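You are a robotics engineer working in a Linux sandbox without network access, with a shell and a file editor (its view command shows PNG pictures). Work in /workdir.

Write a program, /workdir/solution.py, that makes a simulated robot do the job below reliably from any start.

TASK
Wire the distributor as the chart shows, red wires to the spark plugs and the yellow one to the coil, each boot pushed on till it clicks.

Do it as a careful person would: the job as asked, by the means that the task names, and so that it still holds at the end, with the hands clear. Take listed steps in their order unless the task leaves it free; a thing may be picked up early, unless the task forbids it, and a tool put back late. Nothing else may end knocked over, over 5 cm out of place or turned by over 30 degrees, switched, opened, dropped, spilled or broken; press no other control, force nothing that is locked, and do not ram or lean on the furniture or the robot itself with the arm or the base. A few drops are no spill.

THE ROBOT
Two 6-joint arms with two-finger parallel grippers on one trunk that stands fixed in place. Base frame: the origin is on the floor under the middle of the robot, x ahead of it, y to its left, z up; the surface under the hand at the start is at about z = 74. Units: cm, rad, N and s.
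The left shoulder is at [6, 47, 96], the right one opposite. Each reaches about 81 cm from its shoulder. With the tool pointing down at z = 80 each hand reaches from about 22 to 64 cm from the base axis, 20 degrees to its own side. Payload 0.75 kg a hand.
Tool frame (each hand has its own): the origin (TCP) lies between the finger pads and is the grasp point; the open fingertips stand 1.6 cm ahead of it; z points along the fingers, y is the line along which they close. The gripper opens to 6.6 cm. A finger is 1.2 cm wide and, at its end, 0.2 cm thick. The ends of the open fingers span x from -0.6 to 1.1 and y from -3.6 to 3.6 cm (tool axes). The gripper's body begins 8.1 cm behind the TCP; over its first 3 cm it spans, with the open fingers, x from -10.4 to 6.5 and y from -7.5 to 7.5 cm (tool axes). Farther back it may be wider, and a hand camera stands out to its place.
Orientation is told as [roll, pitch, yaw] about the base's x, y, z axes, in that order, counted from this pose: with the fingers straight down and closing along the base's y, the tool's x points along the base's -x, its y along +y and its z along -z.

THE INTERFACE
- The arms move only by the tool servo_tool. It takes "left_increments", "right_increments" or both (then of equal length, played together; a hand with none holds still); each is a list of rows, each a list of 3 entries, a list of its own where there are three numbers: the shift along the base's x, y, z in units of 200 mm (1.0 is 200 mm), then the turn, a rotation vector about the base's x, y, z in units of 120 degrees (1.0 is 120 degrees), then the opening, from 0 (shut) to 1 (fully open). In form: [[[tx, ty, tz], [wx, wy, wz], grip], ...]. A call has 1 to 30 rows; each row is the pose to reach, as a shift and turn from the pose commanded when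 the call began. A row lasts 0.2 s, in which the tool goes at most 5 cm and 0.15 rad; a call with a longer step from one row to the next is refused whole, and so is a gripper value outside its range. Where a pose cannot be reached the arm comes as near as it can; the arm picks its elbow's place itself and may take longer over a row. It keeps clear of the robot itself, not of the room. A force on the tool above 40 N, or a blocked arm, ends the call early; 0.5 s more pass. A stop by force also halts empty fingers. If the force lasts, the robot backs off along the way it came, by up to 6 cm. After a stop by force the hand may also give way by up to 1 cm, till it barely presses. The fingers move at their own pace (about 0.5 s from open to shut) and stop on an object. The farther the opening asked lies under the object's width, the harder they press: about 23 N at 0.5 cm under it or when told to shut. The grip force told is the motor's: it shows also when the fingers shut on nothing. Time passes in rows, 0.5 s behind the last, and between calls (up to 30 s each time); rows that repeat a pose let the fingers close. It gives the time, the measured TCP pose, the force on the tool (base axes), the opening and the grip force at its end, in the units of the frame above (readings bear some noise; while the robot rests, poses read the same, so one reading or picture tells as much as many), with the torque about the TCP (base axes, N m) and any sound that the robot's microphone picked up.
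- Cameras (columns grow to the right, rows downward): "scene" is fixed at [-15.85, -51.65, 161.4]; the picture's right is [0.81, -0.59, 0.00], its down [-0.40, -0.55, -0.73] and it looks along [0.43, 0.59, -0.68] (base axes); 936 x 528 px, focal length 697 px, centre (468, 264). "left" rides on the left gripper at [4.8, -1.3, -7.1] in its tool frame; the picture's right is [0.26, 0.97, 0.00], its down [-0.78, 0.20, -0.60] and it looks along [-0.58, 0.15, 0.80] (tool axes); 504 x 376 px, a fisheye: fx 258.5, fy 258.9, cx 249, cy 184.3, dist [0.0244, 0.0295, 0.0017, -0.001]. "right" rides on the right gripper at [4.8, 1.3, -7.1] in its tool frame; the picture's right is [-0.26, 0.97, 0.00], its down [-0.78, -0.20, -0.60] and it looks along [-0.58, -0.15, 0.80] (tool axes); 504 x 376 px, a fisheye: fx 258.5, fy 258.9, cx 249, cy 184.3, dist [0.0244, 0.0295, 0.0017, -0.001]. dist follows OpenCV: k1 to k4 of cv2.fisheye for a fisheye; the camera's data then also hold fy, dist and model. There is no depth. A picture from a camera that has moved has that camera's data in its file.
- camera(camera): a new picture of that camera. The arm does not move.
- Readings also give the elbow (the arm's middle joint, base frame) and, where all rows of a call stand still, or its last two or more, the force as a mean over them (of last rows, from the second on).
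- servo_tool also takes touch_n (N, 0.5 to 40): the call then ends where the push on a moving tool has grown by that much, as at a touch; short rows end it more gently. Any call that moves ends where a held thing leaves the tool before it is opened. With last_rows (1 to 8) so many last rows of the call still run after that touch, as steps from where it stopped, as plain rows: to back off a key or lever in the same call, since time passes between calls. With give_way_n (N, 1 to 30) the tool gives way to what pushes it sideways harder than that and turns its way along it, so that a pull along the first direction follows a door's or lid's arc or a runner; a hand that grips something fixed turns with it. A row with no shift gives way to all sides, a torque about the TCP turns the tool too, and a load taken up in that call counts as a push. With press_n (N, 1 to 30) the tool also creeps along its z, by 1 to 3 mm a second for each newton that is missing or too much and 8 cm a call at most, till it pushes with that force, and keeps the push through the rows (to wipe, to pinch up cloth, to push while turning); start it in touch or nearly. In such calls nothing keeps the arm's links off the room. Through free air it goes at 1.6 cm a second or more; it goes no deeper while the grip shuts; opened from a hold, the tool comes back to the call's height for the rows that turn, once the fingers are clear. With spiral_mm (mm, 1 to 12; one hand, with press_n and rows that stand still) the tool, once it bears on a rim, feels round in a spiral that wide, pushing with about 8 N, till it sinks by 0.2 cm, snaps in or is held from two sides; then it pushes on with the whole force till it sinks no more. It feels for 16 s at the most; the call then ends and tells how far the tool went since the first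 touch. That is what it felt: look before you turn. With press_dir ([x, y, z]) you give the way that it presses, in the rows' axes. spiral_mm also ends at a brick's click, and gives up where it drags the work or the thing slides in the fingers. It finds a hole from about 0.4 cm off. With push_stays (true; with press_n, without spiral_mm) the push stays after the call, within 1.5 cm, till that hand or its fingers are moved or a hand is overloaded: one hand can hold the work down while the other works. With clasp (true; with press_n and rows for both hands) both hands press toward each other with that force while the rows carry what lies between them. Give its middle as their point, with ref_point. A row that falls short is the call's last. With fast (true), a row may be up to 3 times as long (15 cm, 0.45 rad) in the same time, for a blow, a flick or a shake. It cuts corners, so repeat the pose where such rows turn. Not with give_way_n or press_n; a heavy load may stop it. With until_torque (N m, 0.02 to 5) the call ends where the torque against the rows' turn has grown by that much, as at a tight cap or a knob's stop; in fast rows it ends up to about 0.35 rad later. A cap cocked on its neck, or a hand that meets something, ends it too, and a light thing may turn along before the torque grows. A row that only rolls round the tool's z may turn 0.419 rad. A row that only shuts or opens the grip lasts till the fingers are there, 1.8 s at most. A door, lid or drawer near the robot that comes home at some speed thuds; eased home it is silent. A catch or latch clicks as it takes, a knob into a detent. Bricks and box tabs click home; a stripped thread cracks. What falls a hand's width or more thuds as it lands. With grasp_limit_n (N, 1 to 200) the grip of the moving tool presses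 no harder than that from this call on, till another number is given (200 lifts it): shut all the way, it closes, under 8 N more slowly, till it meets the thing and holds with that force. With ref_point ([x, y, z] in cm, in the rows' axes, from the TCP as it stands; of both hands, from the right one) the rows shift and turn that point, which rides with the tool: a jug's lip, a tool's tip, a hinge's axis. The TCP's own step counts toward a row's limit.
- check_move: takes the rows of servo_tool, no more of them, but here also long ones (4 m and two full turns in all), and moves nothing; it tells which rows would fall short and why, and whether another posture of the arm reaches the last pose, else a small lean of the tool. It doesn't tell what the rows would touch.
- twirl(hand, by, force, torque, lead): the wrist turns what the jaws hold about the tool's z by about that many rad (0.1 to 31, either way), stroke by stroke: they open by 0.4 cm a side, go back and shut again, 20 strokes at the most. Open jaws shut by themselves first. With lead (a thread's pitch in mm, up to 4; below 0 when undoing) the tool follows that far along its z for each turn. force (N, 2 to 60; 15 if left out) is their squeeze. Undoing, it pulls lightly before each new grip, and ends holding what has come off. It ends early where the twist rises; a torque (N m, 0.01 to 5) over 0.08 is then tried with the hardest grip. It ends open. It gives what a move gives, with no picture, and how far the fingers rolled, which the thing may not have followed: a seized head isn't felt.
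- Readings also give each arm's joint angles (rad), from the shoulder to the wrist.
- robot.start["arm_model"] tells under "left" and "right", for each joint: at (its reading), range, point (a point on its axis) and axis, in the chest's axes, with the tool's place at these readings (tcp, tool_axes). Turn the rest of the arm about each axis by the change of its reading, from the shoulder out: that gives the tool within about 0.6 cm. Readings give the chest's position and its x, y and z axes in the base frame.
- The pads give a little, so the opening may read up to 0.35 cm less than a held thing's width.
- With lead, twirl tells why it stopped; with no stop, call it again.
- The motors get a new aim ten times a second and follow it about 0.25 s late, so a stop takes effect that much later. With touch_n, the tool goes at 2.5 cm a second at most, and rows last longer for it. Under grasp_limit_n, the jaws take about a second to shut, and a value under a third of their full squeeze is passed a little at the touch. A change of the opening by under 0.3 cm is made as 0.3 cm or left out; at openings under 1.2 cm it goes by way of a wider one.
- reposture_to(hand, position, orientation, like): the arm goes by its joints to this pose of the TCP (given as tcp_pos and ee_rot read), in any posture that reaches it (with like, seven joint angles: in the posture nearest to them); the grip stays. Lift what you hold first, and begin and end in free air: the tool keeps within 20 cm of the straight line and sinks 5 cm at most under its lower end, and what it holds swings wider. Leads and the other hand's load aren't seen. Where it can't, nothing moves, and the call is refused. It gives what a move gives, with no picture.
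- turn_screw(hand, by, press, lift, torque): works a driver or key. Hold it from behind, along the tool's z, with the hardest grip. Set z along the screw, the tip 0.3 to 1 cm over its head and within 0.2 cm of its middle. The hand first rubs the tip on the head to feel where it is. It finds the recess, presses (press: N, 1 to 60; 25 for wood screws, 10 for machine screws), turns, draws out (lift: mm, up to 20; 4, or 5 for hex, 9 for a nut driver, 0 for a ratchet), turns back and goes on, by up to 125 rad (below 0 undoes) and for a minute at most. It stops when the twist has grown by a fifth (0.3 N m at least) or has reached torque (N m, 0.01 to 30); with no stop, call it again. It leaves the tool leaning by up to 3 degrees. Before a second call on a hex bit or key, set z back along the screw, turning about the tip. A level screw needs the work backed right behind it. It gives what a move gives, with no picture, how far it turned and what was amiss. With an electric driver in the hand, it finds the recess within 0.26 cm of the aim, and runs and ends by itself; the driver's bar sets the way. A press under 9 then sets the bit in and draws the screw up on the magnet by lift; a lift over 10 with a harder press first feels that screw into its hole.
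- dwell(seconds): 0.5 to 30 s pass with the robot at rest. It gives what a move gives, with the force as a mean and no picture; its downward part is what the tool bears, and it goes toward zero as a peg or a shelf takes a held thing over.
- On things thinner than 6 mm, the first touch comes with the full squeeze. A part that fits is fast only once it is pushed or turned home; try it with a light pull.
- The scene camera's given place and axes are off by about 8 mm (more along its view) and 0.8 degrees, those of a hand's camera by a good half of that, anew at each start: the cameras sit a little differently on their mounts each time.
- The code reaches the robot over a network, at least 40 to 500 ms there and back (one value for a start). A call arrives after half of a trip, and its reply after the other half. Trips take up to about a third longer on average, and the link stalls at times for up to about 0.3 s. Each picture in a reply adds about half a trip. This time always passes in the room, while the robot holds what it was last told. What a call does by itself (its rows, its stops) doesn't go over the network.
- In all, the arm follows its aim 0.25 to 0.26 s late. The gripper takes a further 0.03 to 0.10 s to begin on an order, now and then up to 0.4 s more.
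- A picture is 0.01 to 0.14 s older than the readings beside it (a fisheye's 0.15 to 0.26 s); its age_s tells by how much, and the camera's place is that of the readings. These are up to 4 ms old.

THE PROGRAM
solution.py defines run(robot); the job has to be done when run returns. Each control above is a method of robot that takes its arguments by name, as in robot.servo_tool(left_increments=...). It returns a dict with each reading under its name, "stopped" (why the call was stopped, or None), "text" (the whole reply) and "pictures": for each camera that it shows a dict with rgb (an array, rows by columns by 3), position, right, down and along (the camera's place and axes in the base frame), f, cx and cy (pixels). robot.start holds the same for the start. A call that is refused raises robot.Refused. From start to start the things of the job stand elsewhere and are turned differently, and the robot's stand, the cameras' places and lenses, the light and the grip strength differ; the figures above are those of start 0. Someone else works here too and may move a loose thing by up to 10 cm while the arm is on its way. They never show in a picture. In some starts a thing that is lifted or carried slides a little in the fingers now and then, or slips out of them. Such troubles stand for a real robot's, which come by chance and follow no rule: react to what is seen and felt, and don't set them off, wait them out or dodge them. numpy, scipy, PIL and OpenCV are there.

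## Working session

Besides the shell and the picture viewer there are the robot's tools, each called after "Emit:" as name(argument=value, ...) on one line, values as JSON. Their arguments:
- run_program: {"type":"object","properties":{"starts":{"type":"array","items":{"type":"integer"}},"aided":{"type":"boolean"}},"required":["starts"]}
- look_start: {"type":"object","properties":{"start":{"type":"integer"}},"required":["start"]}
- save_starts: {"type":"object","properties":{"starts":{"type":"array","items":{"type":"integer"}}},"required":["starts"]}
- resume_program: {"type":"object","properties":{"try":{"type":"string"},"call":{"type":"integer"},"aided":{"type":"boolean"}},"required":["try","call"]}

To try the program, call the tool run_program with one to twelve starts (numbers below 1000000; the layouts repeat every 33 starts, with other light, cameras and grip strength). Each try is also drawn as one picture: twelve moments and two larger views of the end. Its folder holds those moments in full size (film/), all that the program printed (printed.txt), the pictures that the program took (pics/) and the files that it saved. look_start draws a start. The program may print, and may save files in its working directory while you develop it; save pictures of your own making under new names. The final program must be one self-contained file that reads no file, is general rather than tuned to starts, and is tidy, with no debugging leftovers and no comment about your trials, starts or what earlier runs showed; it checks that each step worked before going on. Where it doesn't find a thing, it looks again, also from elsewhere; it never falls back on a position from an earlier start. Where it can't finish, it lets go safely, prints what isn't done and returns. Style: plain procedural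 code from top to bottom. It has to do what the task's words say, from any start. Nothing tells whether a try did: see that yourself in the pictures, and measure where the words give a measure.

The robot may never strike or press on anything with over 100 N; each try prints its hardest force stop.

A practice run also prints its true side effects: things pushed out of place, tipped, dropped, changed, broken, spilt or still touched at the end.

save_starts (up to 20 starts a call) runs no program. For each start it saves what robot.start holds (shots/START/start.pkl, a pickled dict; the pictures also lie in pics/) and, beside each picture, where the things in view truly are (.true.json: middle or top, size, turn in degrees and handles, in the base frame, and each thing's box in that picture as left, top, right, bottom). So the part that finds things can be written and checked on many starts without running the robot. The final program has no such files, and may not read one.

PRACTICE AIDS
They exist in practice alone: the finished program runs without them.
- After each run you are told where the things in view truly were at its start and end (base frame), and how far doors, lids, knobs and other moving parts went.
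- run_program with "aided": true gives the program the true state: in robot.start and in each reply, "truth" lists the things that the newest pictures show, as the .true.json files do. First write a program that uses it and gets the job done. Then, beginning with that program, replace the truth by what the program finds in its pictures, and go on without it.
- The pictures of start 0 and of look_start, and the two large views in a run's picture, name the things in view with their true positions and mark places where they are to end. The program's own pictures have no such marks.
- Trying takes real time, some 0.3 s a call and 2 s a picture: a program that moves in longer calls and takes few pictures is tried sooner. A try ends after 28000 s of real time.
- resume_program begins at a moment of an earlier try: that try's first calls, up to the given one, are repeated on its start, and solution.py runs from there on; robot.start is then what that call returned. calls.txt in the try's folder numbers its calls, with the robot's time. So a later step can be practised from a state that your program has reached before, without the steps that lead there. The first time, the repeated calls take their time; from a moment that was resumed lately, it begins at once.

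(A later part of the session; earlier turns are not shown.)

Emit:
run_program(starts=[0,2,12,32], aided=true)

```text
start 0: the program ran to its end; ended at 938 s after 474 calls; force stops 3, the hardest at 40 N; side effects: none; picture: runs/017_start0/film.png
truly, at the start (base frame, cm): red plug wire middle [40.1, 42.0, 74.4]; red boot middle [25.4, 38.8, 74.9], turned -87.0 degrees; red boot middle [55.1, 40.3, 74.9], turned -87.0 degrees; red plug wire middle [39.0, 47.4, 74.4]; red boot middle [24.4, 43.7, 74.9], turned -85.0 degrees; red boot middle [54.1, 46.2, 74.9], turned -85.0 degrees; red plug wire middle [35.9, 53.3, 74.4]; red boot middle [21.3, 49.6, 74.9], turned -85.0 degrees; red boot middle [51.0, 52.2, 74.9], turned -85.0 degrees; red plug wire middle [48.5, -12.7, 75.0]; red boot middle [33.6, -14.8, 74.9], turned -74.0 degrees; red boot middle [62.3, -6.6, 74.9], turned -75.0 degrees; yellow coil wire middle [41.5, -17.2, 74.4]; yellow boot middle [26.5, -18.5, 74.9], turned -76.0 degrees; yellow boot middle [55.3, -11.2, 74.9], turned -76.0 degrees; wiring chart middle [71.9, 42.2, 87.3], turned -88.0 degrees
truly, at the end (base frame, cm): red plug wire middle [34.5, 18.0, 92.4]; red boot middle [28.7, 12.3, 87.0], turned -96.0 degrees; red boot middle [42.8, 19.1, 85.6], turned -20.0 degrees; red plug wire middle [38.0, 24.6, 93.4]; red boot middle [34.1, 17.5, 87.0], turned -115.0 degrees; red boot middle [42.8, 27.1, 85.5], turned 26.0 degrees; red plug wire middle [34.0, 27.8, 88.1]; red boot middle [28.9, 17.7, 86.9], turned -102.0 degrees; red boot middle [39.6, 39.0, 79.6], turned 50.0 degrees; red plug wire middle [38.5, 6.2, 94.1]; red boot middle [34.1, 12.4, 86.9], turned -73.0 degrees; red boot middle [42.8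, 2.9, 85.6], turned 101.0 degrees; yellow coil wire middle [31.7, -5.3, 91.3]; yellow boot middle [31.0, 2.5, 87.9], turned -129.0 degrees; yellow boot middle [34.5, -10.0, 79.9], turned 158.0 degrees; booster middle [30.5, -77.5, 75.8], turned -20.0 degrees
Not done: no boot on the plug 3

start 2: the program ran to its end; ended at 886 s after 394 calls; force stops 0; side effects: none; picture: runs/017_start2/film.png
truly, at the start (base frame, cm): red plug wire middle [40.3, 31.5, 74.4]; red boot middle [25.7, 27.6, 74.9], turned -84.0 degrees; red boot middle [55.4, 30.9, 74.9], turned -83.0 degrees; red plug wire middle [41.1, 38.5, 74.4]; red boot middle [27.1, 32.7, 74.9], turned -77.0 degrees; red boot middle [56.1, 39.5, 74.9], turned -77.0 degrees; red plug wire middle [42.7, 45.5, 74.4]; red boot middle [28.0, 42.4, 74.9], turned -87.0 degrees; red boot middle [57.8, 43.8, 74.9], turned -87.0 degrees; red plug wire middle [48.6, -12.5, 74.4]; red boot middle [33.5, -11.3, 74.9], turned -85.0 degrees; red boot middle [63.2, -8.7, 74.9], turned -85.0 degrees; yellow coil wire middle [40.6, -23.2, 74.4]; yellow boot middle [26.7, -17.2, 74.9], turned -104.0 degrees; yellow boot middle [55.6, -24.4, 74.9], turned -104.0 degrees; wiring chart middle [74.0, 40.3, 87.3], turned -84.0 degrees
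truly, at the end (base frame, cm): red plug wire middle [40.4, 18.4, 93.7]; red boot middle [34.0, 12.6, 87.0], turned -101.0 degrees; red boot middle [47.7, 21.9, 85.6], turned 10.0 degrees; red plug wire middle [45.4, 7.6, 89.1]; red boot middle [47.7, 6.0, 85.5], turned -163.0 degrees; red boot middle [39.2, 12.5, 87.0], turned -88.0 degrees; red plug wire middle [39.5, 3.9, 96.8]; red boot middle [33.9, 7.4, 86.9], turned -84.0 degrees; red boot middle [47.2, -6.8, 95.5], turned -160.0 degrees; red plug wire middle [42.8, 1.9, 94.2]; red boot middle [39.1, 7.4, 86.9], turned -90.0 degrees; red boot middle [47.8, -2.0, 85.6], turned 125.0 degrees; yellow coil wire middle [36.2, 3.2, 96.2]; yellow boot middle [36.5, 10.0, 88.1], turned -85.0 degrees; yellow boot middle [36.1, -2.6, 87.9], turned 109.0 degrees
Not done: no boot on the plug 2

start 12: the program ran to its end; ended at 1188 s after 566 calls; force stops 5, the hardest at 42 N; side effects: none; picture: runs/017_start12/film.png
truly, at the start (base frame, cm): red plug wire middle [42.0, 29.6, 74.4]; red boot middle [26.9, 28.4, 74.9], turned -95.0 degrees; red boot middle [56.6, 26.1, 74.9], turned -95.0 degrees; red plug wire middle [42.4, 37.1, 74.4]; red boot middle [27.4, 35.1, 74.9], turned -92.0 degrees; red boot middle [57.2, 34.2, 74.9], turned -92.0 degrees; red plug wire middle [40.9, 46.9, 74.4]; red boot middle [26.4, 42.6, 74.9], turned -83.0 degrees; red boot middle [56.0, 46.5, 74.9], turned -83.0 degrees; red plug wire middle [54.6, -22.0, 74.4]; red boot middle [40.0, -18.5, 74.9], turned -95.0 degrees; red boot middle [69.5, -20.1, 74.9], turned -91.0 degrees; yellow coil wire middle [48.5, -32.0, 74.8]; yellow boot middle [33.4, -33.1, 74.9], turned 85.0 degrees; yellow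 boot middle [63.2, -35.8, 74.9], turned 85.0 degrees
truly, at the end (base frame, cm): red plug wire middle [50.3, 6.2, 89.7]; red boot middle [39.3, 7.6, 87.0], turned -112.0 degrees; red boot middle [61.1, 0.7, 81.7], turned -96.0 degrees; red plug wire middle [40.1, 7.5, 93.6]; red boot middle [33.9, 2.4, 86.9], turned -95.0 degrees; red boot middle [47.7, 9.0, 85.5], turned -14.0 degrees; red plug wire middle [40.1, 13.9, 93.5]; red boot middle [34.0, 7.6, 87.0], turned -97.0 degrees; red boot middle [47.7, 17.0, 85.5], turned -6.0 degrees; red plug wire middle [40.6, 0.6, 88.4]; red boot middle [43.3, 7.0, 78.1], turned -100.0 degrees; red boot middle [46.6, -6.8, 86.4], turned 138.0 degrees; yellow coil wire middle [46.6, 3.1, 93.6]; yellow boot middle [53.3, 8.6, 89.4], turned -35.0 degrees; yellow boot middle [36.7, 5.2, 88.3], turned -60.0 degrees
Not done: no boot on the tower 4
Not done: no boot on the coil
Not done: no boot on the plug 3

start 32: the program ran to its end; ended at 1199 s after 624 calls; force stops 1, the hardest at 42 N; side effects: none; picture: runs/017_start32/film.png
truly, at the start (base frame, cm): red plug wire middle [48.2, 23.7, 74.4]; red boot middle [33.2, 22.4, 74.9], turned -94.0 degrees; red boot middle [62.9, 20.2, 74.9], turned -94.0 degrees; red plug wire middle [40.1, 25.5, 75.2]; red boot middle [26.3, 19.7, 75.1], turned -81.0 degrees; red boot middle [55.2, 26.8, 75.0], turned -77.0 degrees; red plug wire middle [50.3, 40.5, 74.4]; red boot middle [35.5, 43.4, 74.9], turned -110.0 degrees; red boot middle [63.4, 33.1, 74.9], turned -110.0 degrees; red plug wire middle [48.2, -25.9, 74.4]; red boot middle [33.4, -22.7, 74.9], turned -93.0 degrees; red boot middle [63.2, -24.1, 74.9], turned -93.0 degrees;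 yellow coil wire middle [50.9, -32.5, 74.4]; yellow boot middle [35.8, -31.4, 74.9], turned -85.0 degrees; yellow boot middle [65.5, -28.7, 74.9], turned -85.0 degrees
truly, at the end (base frame, cm): red plug wire middle [39.7, 3.9, 89.5]; red boot middle [33.9, -2.6, 86.9], turned -85.0 degrees; red boot middle [47.9, 3.9, 85.6], turned -46.0 degrees; red plug wire middle [44.2, -2.6, 93.3]; red boot middle [39.0, 2.4, 87.0], turned -134.0 degrees; red boot middle [49.8, -11.9, 85.7], turned -162.0 degrees; red plug wire middle [40.1, 9.5, 91.5]; red boot middle [33.8, 2.6, 87.0], turned 177.0 degrees; red boot middle [47.6, 12.0, 85.6], turned -153.0 degrees; red plug wire middle [41.4, -8.3, 93.3]; red boot middle [39.1, -2.4, 87.0], turned -83.0 degrees; red boot middle [47.8, -12.1, 85.6], turned 131.0 degrees; yellow coil wire middle [33.2, -7.2, 94.4]; yellow boot middle [36.4, 0.0, 88.2], turned -83.0 degrees; yellow boot middle [36.0, -12.6, 87.9], turned 162.0 degrees
Not done: no boot on the plug 3
```

```bash
cd /workdir && ls && wc -l src/*.py && ls runs | tail -20
```

```text
build.py
dev
mk.sh
mont.py
nt.sh
pics
runs
shots
show.py
solution.py
src
src_v1
start0
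tmp_f.png
v
  232 src/p1.py
  336 src/p2.py
  182 src/p3.py
  145 src/p4.py
   99 src/p5.py
  214 src/p6.py
  148 src/p7.py
 1356 total
012_start2
012_start23
012_start28
012_start3
012_start32
012_start4
012_start5
013_start2
014_start2
014_start5
014_start7
015_start7
016_start0
016_start12
016_start2
016_start32
017_start0
017_start12
017_start2
017_start32
```

```bash
cd /workdir && cat src/p1.py src/p2.py
```

```text
"""Wires the distributor: four red plug wires and the yellow coil wire.

A wire is picked off the table by one boot, which is pushed onto its tower.
The other boot then hangs in the air; it is taken there and pushed onto its
spark plug or the coil.  The outline of the engine in the hand cameras
calibrates the arms and guides each boot onto its post.

Units are cm and rad.  A pose is a 4 x 4 matrix.  A boot's frame has its origin
in the mouth, z toward the cable and x to the side to which the cable bows.
The engine's frame has its origin on the table under the distributor, x toward
the plugs and y toward plug 1.
"""
import cv2
import numpy as np
from scipy.spatial.transform import Rotation

cv2.setNumThreads(1)

# The wiring chart: colour, tower, where that wire goes, and the hand on whose side it does.
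WIRES = [("red", "tower 4", "plug 4", "right"), ("red", "tower 3", "plug 3", "left"),
         ("yellow", "centre tower", "coil", "right"), ("red", "tower 2", "plug 2", "left"),
         ("red", "tower 1", "plug 1", "left")]

# ------------------------------------------------------------------ geometry

UP = np.array([0.0, 0.0, 1.0])


def length(v):
    return np.linalg.norm(v, axis=-1)


def unit(v):
    return v / (length(v)[..., None] + 1e-12)


def wrap(angle):
    return (angle + np.pi) % (2 * np.pi) - np.pi


def heading_of(v):
    return np.arctan2(v[..., 1], v[..., 0])


def level(angle):
    return np.stack([np.cos(angle), np.sin(angle), 0 * angle], -1)


def about(axis, angle):
    """Rotation matrices about the x, y or z axis (0, 1, 2)."""
    j, k = (axis + 1) % 3, (axis + 2) % 3
    R = np.zeros(np.shape(angle) + (3, 3))
    R[..., axis, axis] = 1
    R[..., j, j] = R[..., k, k] = np.cos(angle)
    R[..., k, j] = np.sin(angle)
    R[..., j, k] = -np.sin(angle)
    return R


def pose(R, p):
    T = np.zeros(np.broadcast_shapes(np.shape(R)[:-2], np.shape(p)[:-1]) + (4, 4))
    T[..., :3, :3], T[..., :3, 3], T[..., 3, 3] = R, p, 1
    return T


def shift(v):
    return pose(np.eye(3), v)


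def invert(T):
    return np.linalg.inv(T)


def place(T, points):
    return points @ np.swapaxes(T[..., :3, :3], -1, -2) + T[..., None, :3, 3]


def nudge(v):
    """The pose for a rotation vector followed by a shift (six numbers)."""
    v = np.array(v, float)
    return pose(Rotation.from_rotvec(v[..., :3]).as_matrix(), v[..., 3:])


def nudge_of(T):
    return np.concatenate([Rotation.from_matrix(T[..., :3, :3]).as_rotvec(), T[..., :3, 3]], -1)


def boot_pose(middle, axis, bow=(0.36, 0.48, 0.8)):
    axis = unit(axis)
    side = unit(np.cross(axis, bow))
    return pose(np.stack([np.cross(side, axis), side, axis], -1), middle - BOOT_LENGTH / 2 * axis)


def middle_of(boot):
    return boot[..., :3, 3] + BOOT_LENGTH / 2 * boot[..., :3, 2]


def tool_axes(heading, pitch):
    """Fingers swung from straight down toward the heading, the camera below them."""
    return about(2, np.asarray(heading)) @ about(1, np.pi - np.asarray(pitch))


# ---------------------------------------------------------------------- arms

HANDS = ("left", "right")
SIDE = {"left": 1, "right": -1}
JOINTS = [0, 1, 3, 4, 5, 6]
SENSE = {"left": np.array([-1, 1, 1, -1, 1, -1]), "right": np.ones(6)}
UPPER_ARM, FOREARM, HAND, ARM_BEND = 30.585, 30.0, 19.98, 0.1961
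JOINT_LOW = np.array([-2.0, -1.6, 0.42, -2.9, 0.2, -2.95])
JOINT_HIGH = np.array([2.0, 1.16, 2.95, 2.9, 2.12, 2.95])
STIFFNESS = 100 * np.array([200, 200, 300, 150, 150, 150])  # N cm/rad
FRICTION = 1e-3 * np.array([2.1, 5.7, 5.8, 0.9, 3.0, 2.2])
SAG = 1e-3 * np.array([0, 0.48, 0.19, 0.78, 0.38, 0])  # for each cm of lever
LOAD_FRICTION = 1e-3 * np.array([0, 0.27, 0.02, 0.28, 0.03, 0])


def forward(arm, joints):
    a = np.moveaxis(joints, -1, 0)
    upper = about(2, a[0]) @ about(1, a[1] + ARM_BEND)
    fore = about(2, a[0]) @ about(1, a[1] + a[2])
    R = fore @ about(2, a[3]) @ about(1, a[4]) @ about(2, a[5])
    return pose(R, arm["shoulder"] + UPPER_ARM * upper[..., 2] + FOREARM * fore[..., 2] + HAND * R[..., 2])


def inverse(arm, T):
    """Joint angles with the elbow up and the wrist bent forward."""
    wrist = T[..., :3, 3] - HAND * T[..., :3, 2] - arm["shoulder"]
    out, far, azimuth = length(wrist[..., :2]), length(wrist), heading_of(wrist)
    cosine = (UPPER_ARM ** 2 + far ** 2 - FOREARM ** 2) / (2 * UPPER_ARM * far)
    upper = np.arctan2(out, wrist[..., 2]) - np.arccos(np.clip(cosine, -1, 1))
    fore = np.arctan2(out - UPPER_ARM * np.sin(upper), wrist[..., 2] - UPPER_ARM * np.cos(upper))
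    W = about(1, -fore) @ about(2, -azimuth) @ T[..., :3, :3]
    return np.stack([azimuth, upper - ARM_BEND, fore - upper + ARM_BEND, heading_of(W[..., 2]),
                     np.arccos(np.clip(W[..., 2, 2], -1, 1)), np.arctan2(W[..., 2, 1], -W[..., 2, 0])], -1)


def joint_room(joints):
    return np.minimum(joints - JOINT_LOW, JOINT_HIGH - joints).min(-1)


def levers(arm, joints, depth):
    """How fast a point on the tool's axis rises as each joint turns."""
    heights = (forward(arm, joints + 1e-4 * np.eye(7, 6)) @ [0, 0, depth, 1])[:, 2]
    return (heights[:6] - heights[6]) / 1e-4


def slack(arm, joints):
    """Where weight and friction leave each joint against its command, going forward and going back."""
    lever = levers(arm, joints, -HAND / 2)
    return -SAG * lever + np.outer([-1, 1], FRICTION + LOAD_FRICTION * np.abs(lever))


# -------------------------------------------------------------------- shapes

TABLE = 74.0
FINGER = np.array([(-7.0, 2.8, 3.4), (-4.0, 2.05, 2.1), (-1.0, 1.3, 1.0), (1.6, 0.6, 0.25)])  # z, half width, thickness
BOOT_LENGTH = 4.2
BOOT_PROFILE = [(0.0, 0.8), (0.12, 0.9), (2.8, 0.88), (3.5, 0.56), (BOOT_LENGTH, 0.47)]
POSTS = {
    "tower 1": (-2.6, 2.6, 10.8), "tower 2": (-2.6, -2.6, 10.8),
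    "tower 3": (2.6, 2.6, 10.8), "tower 4": (2.6, -2.6, 10.8),
    "centre tower": (0.0, 0.0, 12.0), "coil": (-0.5, -12.5, 11.75),
    "plug 1": (11.18, 12.0, 9.4), "plug 2": (11.18, 4.0, 9.4),
    "plug 3": (11.18, -4.0, 9.4), "plug 4": (11.18, -12.0, 9.4),
}
# log brightness, log red/green and log blue/green of each material; then their spreads
LOOKS = {
    "none": (0, 0, 0, 9, 9, 9),
    "table": (0, 0, 0, 0.5, 0.1, 0.1),
    "wood": (-0.1, 0.27, -0.4, 0.5, 0.1, 0.17),
    "metal": (0, 0.02, -0.03, 0.6, 0.1, 0.12),
    "black": (-1.4, 0, 0, 0.45, 0.18, 0.18),
    "blue": (-0.3, -0.5, 0.5, 0.5, 0.22, 0.2),
    "white": (0.45, 0.02, -0.06, 0.35, 0.1, 0.12),
    "maroon": (-0.5, 0.65, -0.1, 0.5, 0.25, 0.13),
    "brass": (0, 0.22, -0.8, 0.6, 0.17, 0.4),
    "steel": (-0.1, 0, 0, 0.6, 0.13, 0.15),
    "rubber": (-0.3, 0.7, -0.7, 0.8, 0.7, 0.7),
}
MATERIALS = list(LOOKS)
LOOK = np.array(list(LOOKS.values()), np.float32)


def shape_of(cones, boxes=()):
    """Cones are (start, end, radius, radius, material), boxes (low, high, material)."""
    start, end, r0, r1 = (np.array([c[k] for c in cones], float) for k in range(4))
    low, high = (np.array([b[k] for b in boxes], float).reshape(-1, 3) for k in range(2))
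    return {"start": start, "axis": unit(end - start), "long": length(end - start), "r0": r0, "r1": r1,
            "low": low, "high": high,
            "material": np.array([MATERIALS.index(part[-1]) for part in [*cones, *boxes]])}


def column(x, y, profile, material):
    return [((x, y, z0), (x, y, z1), r0, r1, material) for (z0, r0), (z1, r1) in zip(profile, profile[1:])]


def peg(x, y, z0, z1, radius, material):
    return column(x, y, [(z0, radius), (z1, radius)], material)


def engine_shape():
    boxes = [((-6.15, -17.87, 0), (21.34, 17.87, 1.95), "wood"),
             ((8.37, -16.6, 1.95), (20.83, 16.6, 7.83), "metal"),
             ((14.64, -16.25, 7.83), (20.55, 16.25, 8.42), "black"),
             ((15.95, -14.72, 8.42), (19.37, 14.72, 11.9), "blue"),
             ((14.95, -14.72, 8.72), (20.37, 14.72, 10.9), "blue"),
             ((15.95, -15.72, 8.72), (19.37, 15.72, 10.9), "blue"),
             ((-4.28, -0.1, 10.04), (-2.65, 1.53, 10.06), "white")]
    cones = [((0, 5.85, 5.1), (0, 7.0, 5.1), 1.71, 1.71, "brass")]
    for x, y in ((15.95, -14.72), (19.37, 14.72)):
        cones += [((x, -14.72, 10.9), (x, 14.72, 10.9), 1, 1, "blue"),
                  ((15.95, y, 10.9), (19.37, y, 10.9), 1, 1, "blue")]
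        cones += peg(x, y, 8.72, 10.9, 1, "blue") + peg(x, -y, 8.72, 10.9, 1, "blue")
    cones += peg(17.7, 8.03, 11.9, 12.63, 1.57, "black")
    cones += column(0, 0, [(1.95, 2), (5, 2), (5.01, 3.3), (7, 4.8)], "steel")
    cones += column(0, 0, [(7, 4.95), (7.8, 4.98), (10.04, 4.62)], "maroon")
    cones += peg(-0.5, -12.5, 1.95, 9.93, 2.66, "black") + peg(-0.5, -12.5, 2.93, 4.8, 2.76, "steel")
    cones += peg(-0.5, -12.5, 9.93, 10.35, 2.46, "maroon")
    for name, (x, y, z) in POSTS.items():
        plug = name.startswith("plug")
        cones += peg(x, y, 7.83, z, 0.81, "steel") if plug else peg(x, y, 10.04, z, 0.87, "maroon")
        cones += column(x, y, [(z, 0.52), (z + 1.05, 0.52), (z + 1.48, 0.27)], "white" if plug else "maroon")
        cones += peg(x, y, z + 1.48, z + 2, 0.27, "brass")
        if plug:
            boxes.append(((9.23, y + 1.55, 7.83), (11.36, y + 3.69, 7.85), "white"))
            cones.append(((8.34, y, 4.62), (8.37, y, 4.62), 1.46, 1.46, "black"))
    return shape_of(cones, boxes)


ENGINE = engine_shape()
BOOT = shape_of(column(0, 0, BOOT_PROFILE, "rubber"))


def cast(shape, eye, rays):
    """Distance and material of what each ray meets first."""
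    w = eye - shape["start"]
    wz, dz, dw = (w * shape["axis"]).sum(1), rays @ shape["axis"].T, rays @ w.T
    slope = (shape["r1"] - shape["r0"]) / shape["long"]
    radius, w2 = shape["r0"] + slope * wz, (w * w).sum(1)
    a, b, c = 1 - dz * dz * (1 + slope * slope), dw - dz * (wz + slope * radius), w2 - wz * wz - radius * radius
    with np.errstate(all="ignore"):
        t = (-b - np.sqrt(b * b - a * c)) / a
        z = wz + t * dz
        hits = np.where((z >= 0) & (z <= shape["long"]) & (t > 0), t, np.inf)
        for z, r in ((0, shape["r0"]), (shape["long"], shape["r1"])):
            t = (z - wz) / dz
            hits = np.where((t > 0) & (t < hits) & (w2 + 2 * t * dw + t * t - z * z < r * r), t, hits)
        t0, t1 = (shape["low"] - eye) / rays[:, None], (shape["high"] - eye) / rays[:, None]
        enter, leave = np.minimum(t0, t1).max(2), np.maximum(t0, t1).min(2)
        hits = np.c_[hits, np.where((enter < leave) & (enter > 0), enter, np.inf)]
        far, material = hits.min(1), shape["material"][hits.argmin(1)]
        t = -eye[2] / rays[:, 2]
        ground = eye + rays * t[:, None]
    table = (shape is ENGINE) & (t > 0) & (np.abs(ground[:, 0] - 9) < 18) & (np.abs(ground[:, 1]) < 30)
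    return np.where(np.isinf(far) & table, t, far), np.where(np.isinf(far), table, material)


def outline(shape, eye, spacing):
    """Points and tangents on all edges and contours, an angle of `spacing` apart."""
    points, tangents = [], []

    def spread(size, where):
        n = int(np.clip(round(size / length(where - eye) / spacing), 1, 60))
        return (np.arange(n)[:, None] + 0.5) / n

    def line(p, q):
        t = spread(length(q - p), (p + q) / 2)
        points.append(p + t * (q - p))
        tangents.append(unit(q - p) + 0 * t)

    for start, axis, long, r0, r1 in zip(*(shape[k] for k in ("start", "axis", "long", "r0", "r1"))):
        along = (eye - start) @ axis
        out = eye - start - along * axis
        e1 = unit(out)
        e2 = np.cross(axis, e1)
        c = np.clip((r0 + (r1 - r0) / long * along) / length(out), -1, 1)
        for sign in (-1, 1):
            normal = c * e1 + sign * np.sqrt(1 - c * c) * e2
            line(start + r0 * normal, start + long * axis + r1 * normal)
        for z, r in ((0, r0), (long, r1)):
            t = 2 * np.pi * spread(2 * np.pi * r, start)
            points.append(start + z * axis + r * (np.cos(t) * e1 + np.sin(t) * e2))
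            tangents.append(np.cos(t) * e2 - np.sin(t) * e1)
    for low, high in zip(shape["low"], shape["high"]):
        for k, along in enumerate(np.eye(3)):
            for corner in ((0, 0, 0), (0, 0, 1), (0, 1, 0), (0, 1, 1)):
                p = np.where(np.roll(corner, k), high, low)
                line(p, p + along * (high - low))
    return np.vstack(points), np.vstack(tangents)


# ------------------------------------------------------------------ pictures

def project(view, X):
    """Pixels of points in the camera's frame."""
    r = length(X[..., :2]) + 1e-9
    if view.get("model") == "fisheye":
        angle = np.arctan2(r, X[..., 2])
        scale = angle * np.polyval([*view["dist"][::-1], 1], np.minimum(angle, 1.5) ** 2) / r
    else:
        scale = 1 / np.maximum(X[..., 2], 1e-3)
    return X[..., :2] * scale[..., None] * [view["f"], view.get("fy", view["f"])] + [view["cx"], view["cy"]]


def sight(view, pixels):
    """Unit rays through pixels, in the camera's frame."""
    xy = (pixels - np.array([view["cx"], view["cy"]])) / [view["f"], view.get("fy", view["f"])]
    r = length(xy)
    angle = np.arctan(r)
    if view.get("model") == "fisheye":
        angles = np.linspace(0, 1.4, 600)
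        angle = np.interp(r, angles * np.polyval([*view["dist"][::-1], 1], angles ** 2), angles)
    return np.concatenate([unit(xy) * np.sin(angle)[..., None], np.cos(angle)[..., None]], -1)


def inside(view, pixels, margin=0):
    """Whether pixels lie in the picture and not behind the fingers."""
    within = ((pixels >= margin) & (pixels <= np.array(view["rgb"].shape[1::-1]) - 1 - margin)).all(-1)
    return within & (sample(view["fingers"], pixels) == 0)


def sample(image, pixels):
    flat = pixels.reshape(-1, pixels.shape[-2], 2).astype(np.float32)
    values = cv2.remap(image, flat, None, cv2.INTER_LINEAR, borderMode=cv2.BORDER_REPLICATE)
    return values.reshape(pixels.shape[:-1] + image.shape[2:])


def develop(picture):
    """Adds a white-balanced copy and the images that tell the materials apart."""
    view = dict(picture)
    smooth = cv2.GaussianBlur(view["rgb"].astype(np.float32), (0, 0), 0.6)
    some = smooth[::3, ::3].reshape(-1, 3)
    grey = some[(some.max(1) < 1.3 * some.min(1)) & (some.min(1) > 60) & (some.max(1) < 245)]
    if len(grey) < 50:
        grey = np.full((1, 3), 140, np.float32)
    red, green, blue = cv2.split(smooth / np.median(grey / grey.mean(1, keepdims=True), 0) + 8)
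    look = np.log(cv2.merge([(red + green + blue) / 3 / float(np.median(grey) + 8), red / green, blue / green]))
    view.update(smooth=smooth, look=look, fingers=np.zeros(red.shape, np.uint8))
    view["red"] = np.log(red / np.maximum(green, blue)) + np.minimum(look[..., 2] + 0.25, 0)
    washed_out = np.clip(smooth[..., 1] / 30 - 4.6, 1.7, 3.2)
    view["yellow"] = np.minimum(washed_out * (-look[..., 2] - 1.5 * np.abs(look[..., 1] - 0.03)), 1.3)
    view["reported"] = pose(Rotation.from_matrix(np.transpose([view[k] for k in ("right", "down", "along")]))
                            .as_matrix(), view["position"])
    return view


def visible_edges(shape, view, T):
    """The points where materials meet, for a shape at pose T in the camera's frame."""
    eye = invert(T)[:3, 3]
    points, tangents = outline(shape, eye, (4 if shape is ENGINE else 1.5) / view["f"])
    X = place(T, points)
    pixels = project(view, X)
    along = project(view, place(T, points + 0.01 * tangents)) - pixels
    normals = unit(along[:, ::-1] * [1, -1])
    keep = np.flatnonzero((unit(X)[:, 2] > 0.3) & inside(view, pixels, 4)
                          & (length(along) * length(X) > 0.002 * view["f"]))

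    def beside(step):
        return cast(shape, eye, sight(view, pixels[keep] + step * normals[keep]) @ T[:3, :3])

    (far_a, a), (far_b, b) = beside(-0.15), beside(0.15)
    seen = (a != b) & (np.minimum(far_a, far_b) > length(X[keep]) - 0.3)
    keep, a, b = keep[seen], a[seen], b[seen]
    wide = (beside(-1.6)[1] == a) & (beside(1.6)[1] == b)
    keep, a, b = keep[wide], a[wide], b[wide]
    flip = np.where(a < b, -1, 1)[:, None]
    return points[keep], normals[keep] * flip, np.maximum(a, b), np.minimum(a, b)


def match_edges(view, edges, T, reach, colour):
    """The real edge along each normal, within `reach` pixels, and how sure it is."""
    points, normals, a, b = edges
    pixels = project(view, place(T, points))
    steps = np.arange(-reach - 2.5, reach + 2.6, 0.5)
    lines = pixels[:, None] + steps[:, None] * normals[:, None]
    if colour:
        hue = sample(view[colour], lines)
        inner, outer = hue[:, 2:-8], hue[:, 8:-2]
        fit = np.clip((inner - 0.4) / 0.3, 0, 1) * np.clip((inner - outer - 0.08) / 0.3, 0, 1)
    else:
        look = sample(view["look"], lines)
        inner, outer = look[:, 2:-8], look[:, 8:-2]

        def like(values, material):
            return np.exp(-0.12 * (((values - LOOK[material, None, :3]) / LOOK[material, None, 3:]) ** 2).sum(-1))

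        right, swapped = like(inner, a) * like(outer, b), like(inner, b) * like(outer, a)
        fit = right * right / (right + swapped + 1e-9) * np.clip(length((outer - inner) * [2, 3, 3]), 0, 1)
    values = sample(view["smooth"], lines)
    slope = length(values[:, 6:-4] - values[:, 4:-6])
    fit *= np.clip(slope / 10, 0, 1)
    fit[:, 1:-1] *= (slope[:, 1:-1] >= slope[:, :-2]) & (slope[:, 1:-1] > slope[:, 2:])
    steps = steps[5:-5]
    i, j = np.arange(len(points)), 1 + (fit * np.exp(-0.5 * (steps / reach) ** 2))[:, 1:-1].argmax(1)
    before, peak, after = slope[i, j - 1], slope[i, j], slope[i, j + 1]
    offset = steps[j] + 0.5 * np.clip(0.5 * (before - after) / np.minimum(before - 2 * peak + after, -1e-6), -0.5, 0.5)
    return pixels + offset[:, None] * normals, np.where(fit[i, j] > 0.12, fit[i, j], 0)


def edge_slopes(view, points, normals, T):
    """Pixels of the points, and how each moves along its normal when the shape is nudged."""
    pixels = project(view, place(T, points))
    moved = project(view, place(T, points[None] + 1e-3 * np.eye(3)[:, None]))
    gradient = ((moved - pixels) * normals).sum(-1).T / 1e-3
    return pixels, np.c_[np.cross(points, gradient), gradient]


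def align(shape, views, poses, prior, reaches, colour=None, start=np.zeros(6)):
    """Fits a shape to the edges in some views, given its pose in each camera's frame.

    Returns the nudge to it, that nudge's covariance, and for each view how many
    of its edge points were met and how many were looked for.
    """
    weight, change = np.linalg.inv(prior), np.array(start, float)
    edges, traced = None, None
    for reach in reaches:
        if traced is None or length((change - traced) * [10, 10, 10, 1, 1, 1]) > 0.25:
            edges, traced = [visible_edges(shape, v, T @ nudge(change)) for v, T in zip(views, poses)], change
        seen = [k for k, e in enumerate(edges) if len(e[0]) > 5]
        found = {k: match_edges(views[k], edges[k], poses[k] @ nudge(change), reach, colour) for k in seen}
        met = np.zeros(len(views), int)
        for scale in reach * np.array([0.6, 0.6, 0.3, 0.3, 0.3]):
            H, pull = weight.copy(), -weight @ change
            for k, (goals, sure) in found.items():
                points, normals = edges[k][:2]
                pixels, J = edge_slopes(views[k], place(nudge(change), points), normals, poses[k])
                miss = ((goals - pixels) * normals).sum(1)
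                w = sure / (1 + (miss / scale) ** 2) ** 2 / (3 * max(scale, 0.5) ** 2)
                H, pull = H + (J.T * w) @ J, pull + (J.T * w) @ miss
                met[k] = np.sum((sure > 0) & (np.abs(miss) < 1))
            change = nudge_of(nudge(np.linalg.solve(H, pull)) @ nudge(change))
    return change, np.linalg.inv(H), met, np.array([len(e[0]) for e in edges])


# --------------------------------------------------------------- calibration

# The unknowns: the engine's x, y, z and turn; for each arm its fixed and its wandering
# joint errors and the seat of its camera; the seat of the scene camera.
AT = {"engine": slice(0, 4), "scene": slice(40, 46),
      "left": slice(4, 10), "left drift": slice(10, 16), "left camera": slice(16, 22),
      "right": slice(22, 28), "right drift": slice(28, 34), "right camera": slice(34, 40)}
DRIFT = np.array([0.0015, 0.003, 0.003, 0.004, 0.004, 0.004])
ARM_DOUBT = np.r_[0.02, 0.02, 0.02, 0.035, 0.035, 0.035, DRIFT, 0.009, 0.009, 0.009, 0.35, 0.35, 0.55]
DOUBT = np.r_[2, 2, 0.1, 0.04, ARM_DOUBT, ARM_DOUBT, 0.016, 0.016, 0.016, 0.7, 0.7, 1.2]
SHOWY = [MATERIALS.index(name) for name in ("metal", "wood", "black", "blue", "maroon")]


def engine_pose(values):
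    return pose(about(2, values[..., 3]), values[..., :3])


def post_pose(job, post):
    return engine_pose(job["values"]) @ shift(POSTS[post])


def joint_error(values, hand):
    return values[..., AT[hand]] + values[..., AT[hand + " drift"]]


def camera_mount(job, hand, values):
    return job[hand]["mount"] @ nudge(values[..., AT[hand + " camera"]])


def camera_pose(job, view, values):
    name = view["camera"]
    if name == "scene":
        return view["reported"] @ nudge(values[..., AT[name]])
    return forward(job[name], view["joints"] + joint_error(values, name)) @ camera_mount(job, name, values)


def colour_agreement(view, usual, poses, blur):
    """How well the engine's colours suit the picture at poses near the usual one."""
    eye = invert(usual)[:3, 3]
    rays = unit(np.random.default_rng(0).uniform([-9, -21, 0], [24, 21, 13], (2500, 3)) - eye)
    far, material = cast(ENGINE, eye, rays)
    material[np.isin(material, [MATERIALS.index(name) for name in ("table", "white", "steel")])] = SHOWY[0]
    chosen = np.concatenate([np.flatnonzero(material == m)[:n] for m, n in zip(SHOWY, (60, 60, 20, 90, 60))])
    points = (eye + rays[chosen] * far[chosen, None]).astype(np.float32)
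    like = {m: np.exp(-0.5 * (((view["look"] - LOOK[m, :3]) / LOOK[m, 3:]) ** 2).sum(-1)) for m in SHOWY}
    total = sum(like.values()) + 1e-3
    score = 0
    for m in set(material[chosen]):
        pixels = project(view, place(poses, points[material[chosen] == m]))
        values = sample(cv2.GaussianBlur(like[m] / total, (0, 0), blur), pixels)
        score = score + np.where(inside(view, pixels), values, 0.1).sum(-1)
    return score / max(len(chosen), 1) + np.zeros(len(poses))


def grid(*axes):
    return np.stack(np.meshgrid(*axes, indexing="ij"), -1).reshape(-1, len(axes))


def search_engine(job, view):
    """Finds the engine anywhere in front of the robot by its colours."""
    best, world = np.array([38, 6, TABLE, 0]), invert(camera_pose(job, view, job["values"]))
    for reach, step, blur in (((18, 24, 0.3), (2, 2, 0.15), 4), ((2.4, 2.4, 0.12), (0.6, 0.6, 0.03), 1.5)):
        x, y, turn = (np.arange(-r, r + 1e-6, s) for r, s in zip(reach, step))
        trials = best + grid(x, y, [0], turn)
        best = trials[colour_agreement(view, world @ engine_pose(best), world @ engine_pose(trials), blur).argmax()]
    job["values"][AT["engine"]] = best


def calibrate(job, view):
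    """Tracks the engine in a view and corrects the unknowns by it (a Kalman step)."""
    trials = job["values"] + np.vstack([0 * DOUBT, 1e-4 * np.eye(len(DOUBT))])
    poses = invert(camera_pose(job, view, trials)) @ engine_pose(trials)
    T, J = poses[0], nudge_of(invert(poses[0]) @ poses[1:]).T / 1e-4
    jitter = nudge_of(invert(T) @ nudge(1e-4 * np.eye(6)) @ T).T / 1e-4 * [0.001, 0.001, 0.001, 0.03, 0.03, 0.03]
    prior = J @ job["doubt"] @ J.T + jitter @ jitter.T
    points, normals = visible_edges(ENGINE, view, T)[:2]
    if len(points) < 150:
        return False
    slopes = edge_slopes(view, points, normals, T)[1]
    blur = np.percentile(np.sqrt(((slopes @ prior) * slopes).sum(1)), 80)
    start = np.zeros(6)
    if blur > 5:
        spin = np.linspace(-2.6, 2.6, 15) * blur / view["f"]
        turned = nudge(grid(spin, spin, [0], [0], [0], [0])) @ T
        start = nudge_of(invert(T) @ turned[colour_agreement(view, T, turned, 2).argmax()])
    reaches = [r for r in (10, 8, 5) if r < 3 * blur + 2] + [3, 2]
    change, left, met, sought = align(ENGINE, [view], [T], prior, reaches, start=start)
    weight = np.linalg.inv(prior)
    note("track", view["camera"], "blur %.1f" % blur, met, sought, "chi2 %.1f" % (change @ weight @ change))  # dev
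    if met[0] < max(70, (0.4 if blur > 5 else 0.2) * sought[0]) or change @ weight @ change > 100:
        return False
    gain = job["doubt"] @ J.T @ weight
    job["values"] = job["values"] + gain @ change
    job["doubt"] = job["doubt"] - gain @ (prior - left) @ gain.T
    return True


def let_drift(job, hand, travel):
    """The wandering part of the joint errors is forgotten as the joints travel."""
    keep = np.ones(len(DOUBT))
    keep[AT[hand + " drift"]] = np.exp(-travel / 0.6 - 0.02)
    job["values"] = job["values"] * keep
    job["doubt"] = job["doubt"] * np.outer(keep, keep) + np.diag((1 - keep ** 2) * DOUBT ** 2)


def view_of(job, camera, picture):
    view = develop(picture)
    view["camera"] = camera
    if camera in HANDS:
        arm = job[camera]
        view["joints"] = inverse(arm, view["reported"] @ invert(arm["mount"]))
        let_drift(job, camera, length(view["joints"] - arm["seen at"]))
        arm["seen at"] = view["joints"]
        to_camera = invert(camera_mount(job, camera, job["values"]))
        for side in (-1, 1):
            corners = [(0.2 + x * half, side * (arm["width"] / 2 + y * thick), z)
                       for z, half, thick in FINGER for x in (-1, 1) for y in (0, 1)]
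            pixels = project(view, place(to_camera, np.array(corners)))
            cv2.fillConvexPoly(view["fingers"], cv2.convexHull(pixels.astype(np.int32)), 1)
    return view


def new_job(robot):
    start = robot.start
    job = {"robot": robot, "values": 0 * DOUBT, "doubt": np.diag(DOUBT ** 2), "seated": {}}
    for hand in HANDS:
        arm = {"shoulder": np.add(start["chest position"], start["arm_model"][hand]["point"][1]),
               "joints": SENSE[hand] * np.array(start[hand + "_joint angles"])[JOINTS],
               "grip": 1.0, "width": start[hand + "_width"]}
        arm["seen at"], arm["aim"] = arm["joints"], arm["joints"] - slack(arm, arm["joints"]).mean(0)
        arm["mount"] = invert(forward(arm, arm["joints"])) @ develop(start["pictures"][hand])["reported"]
        job[hand] = arm
    return job
```

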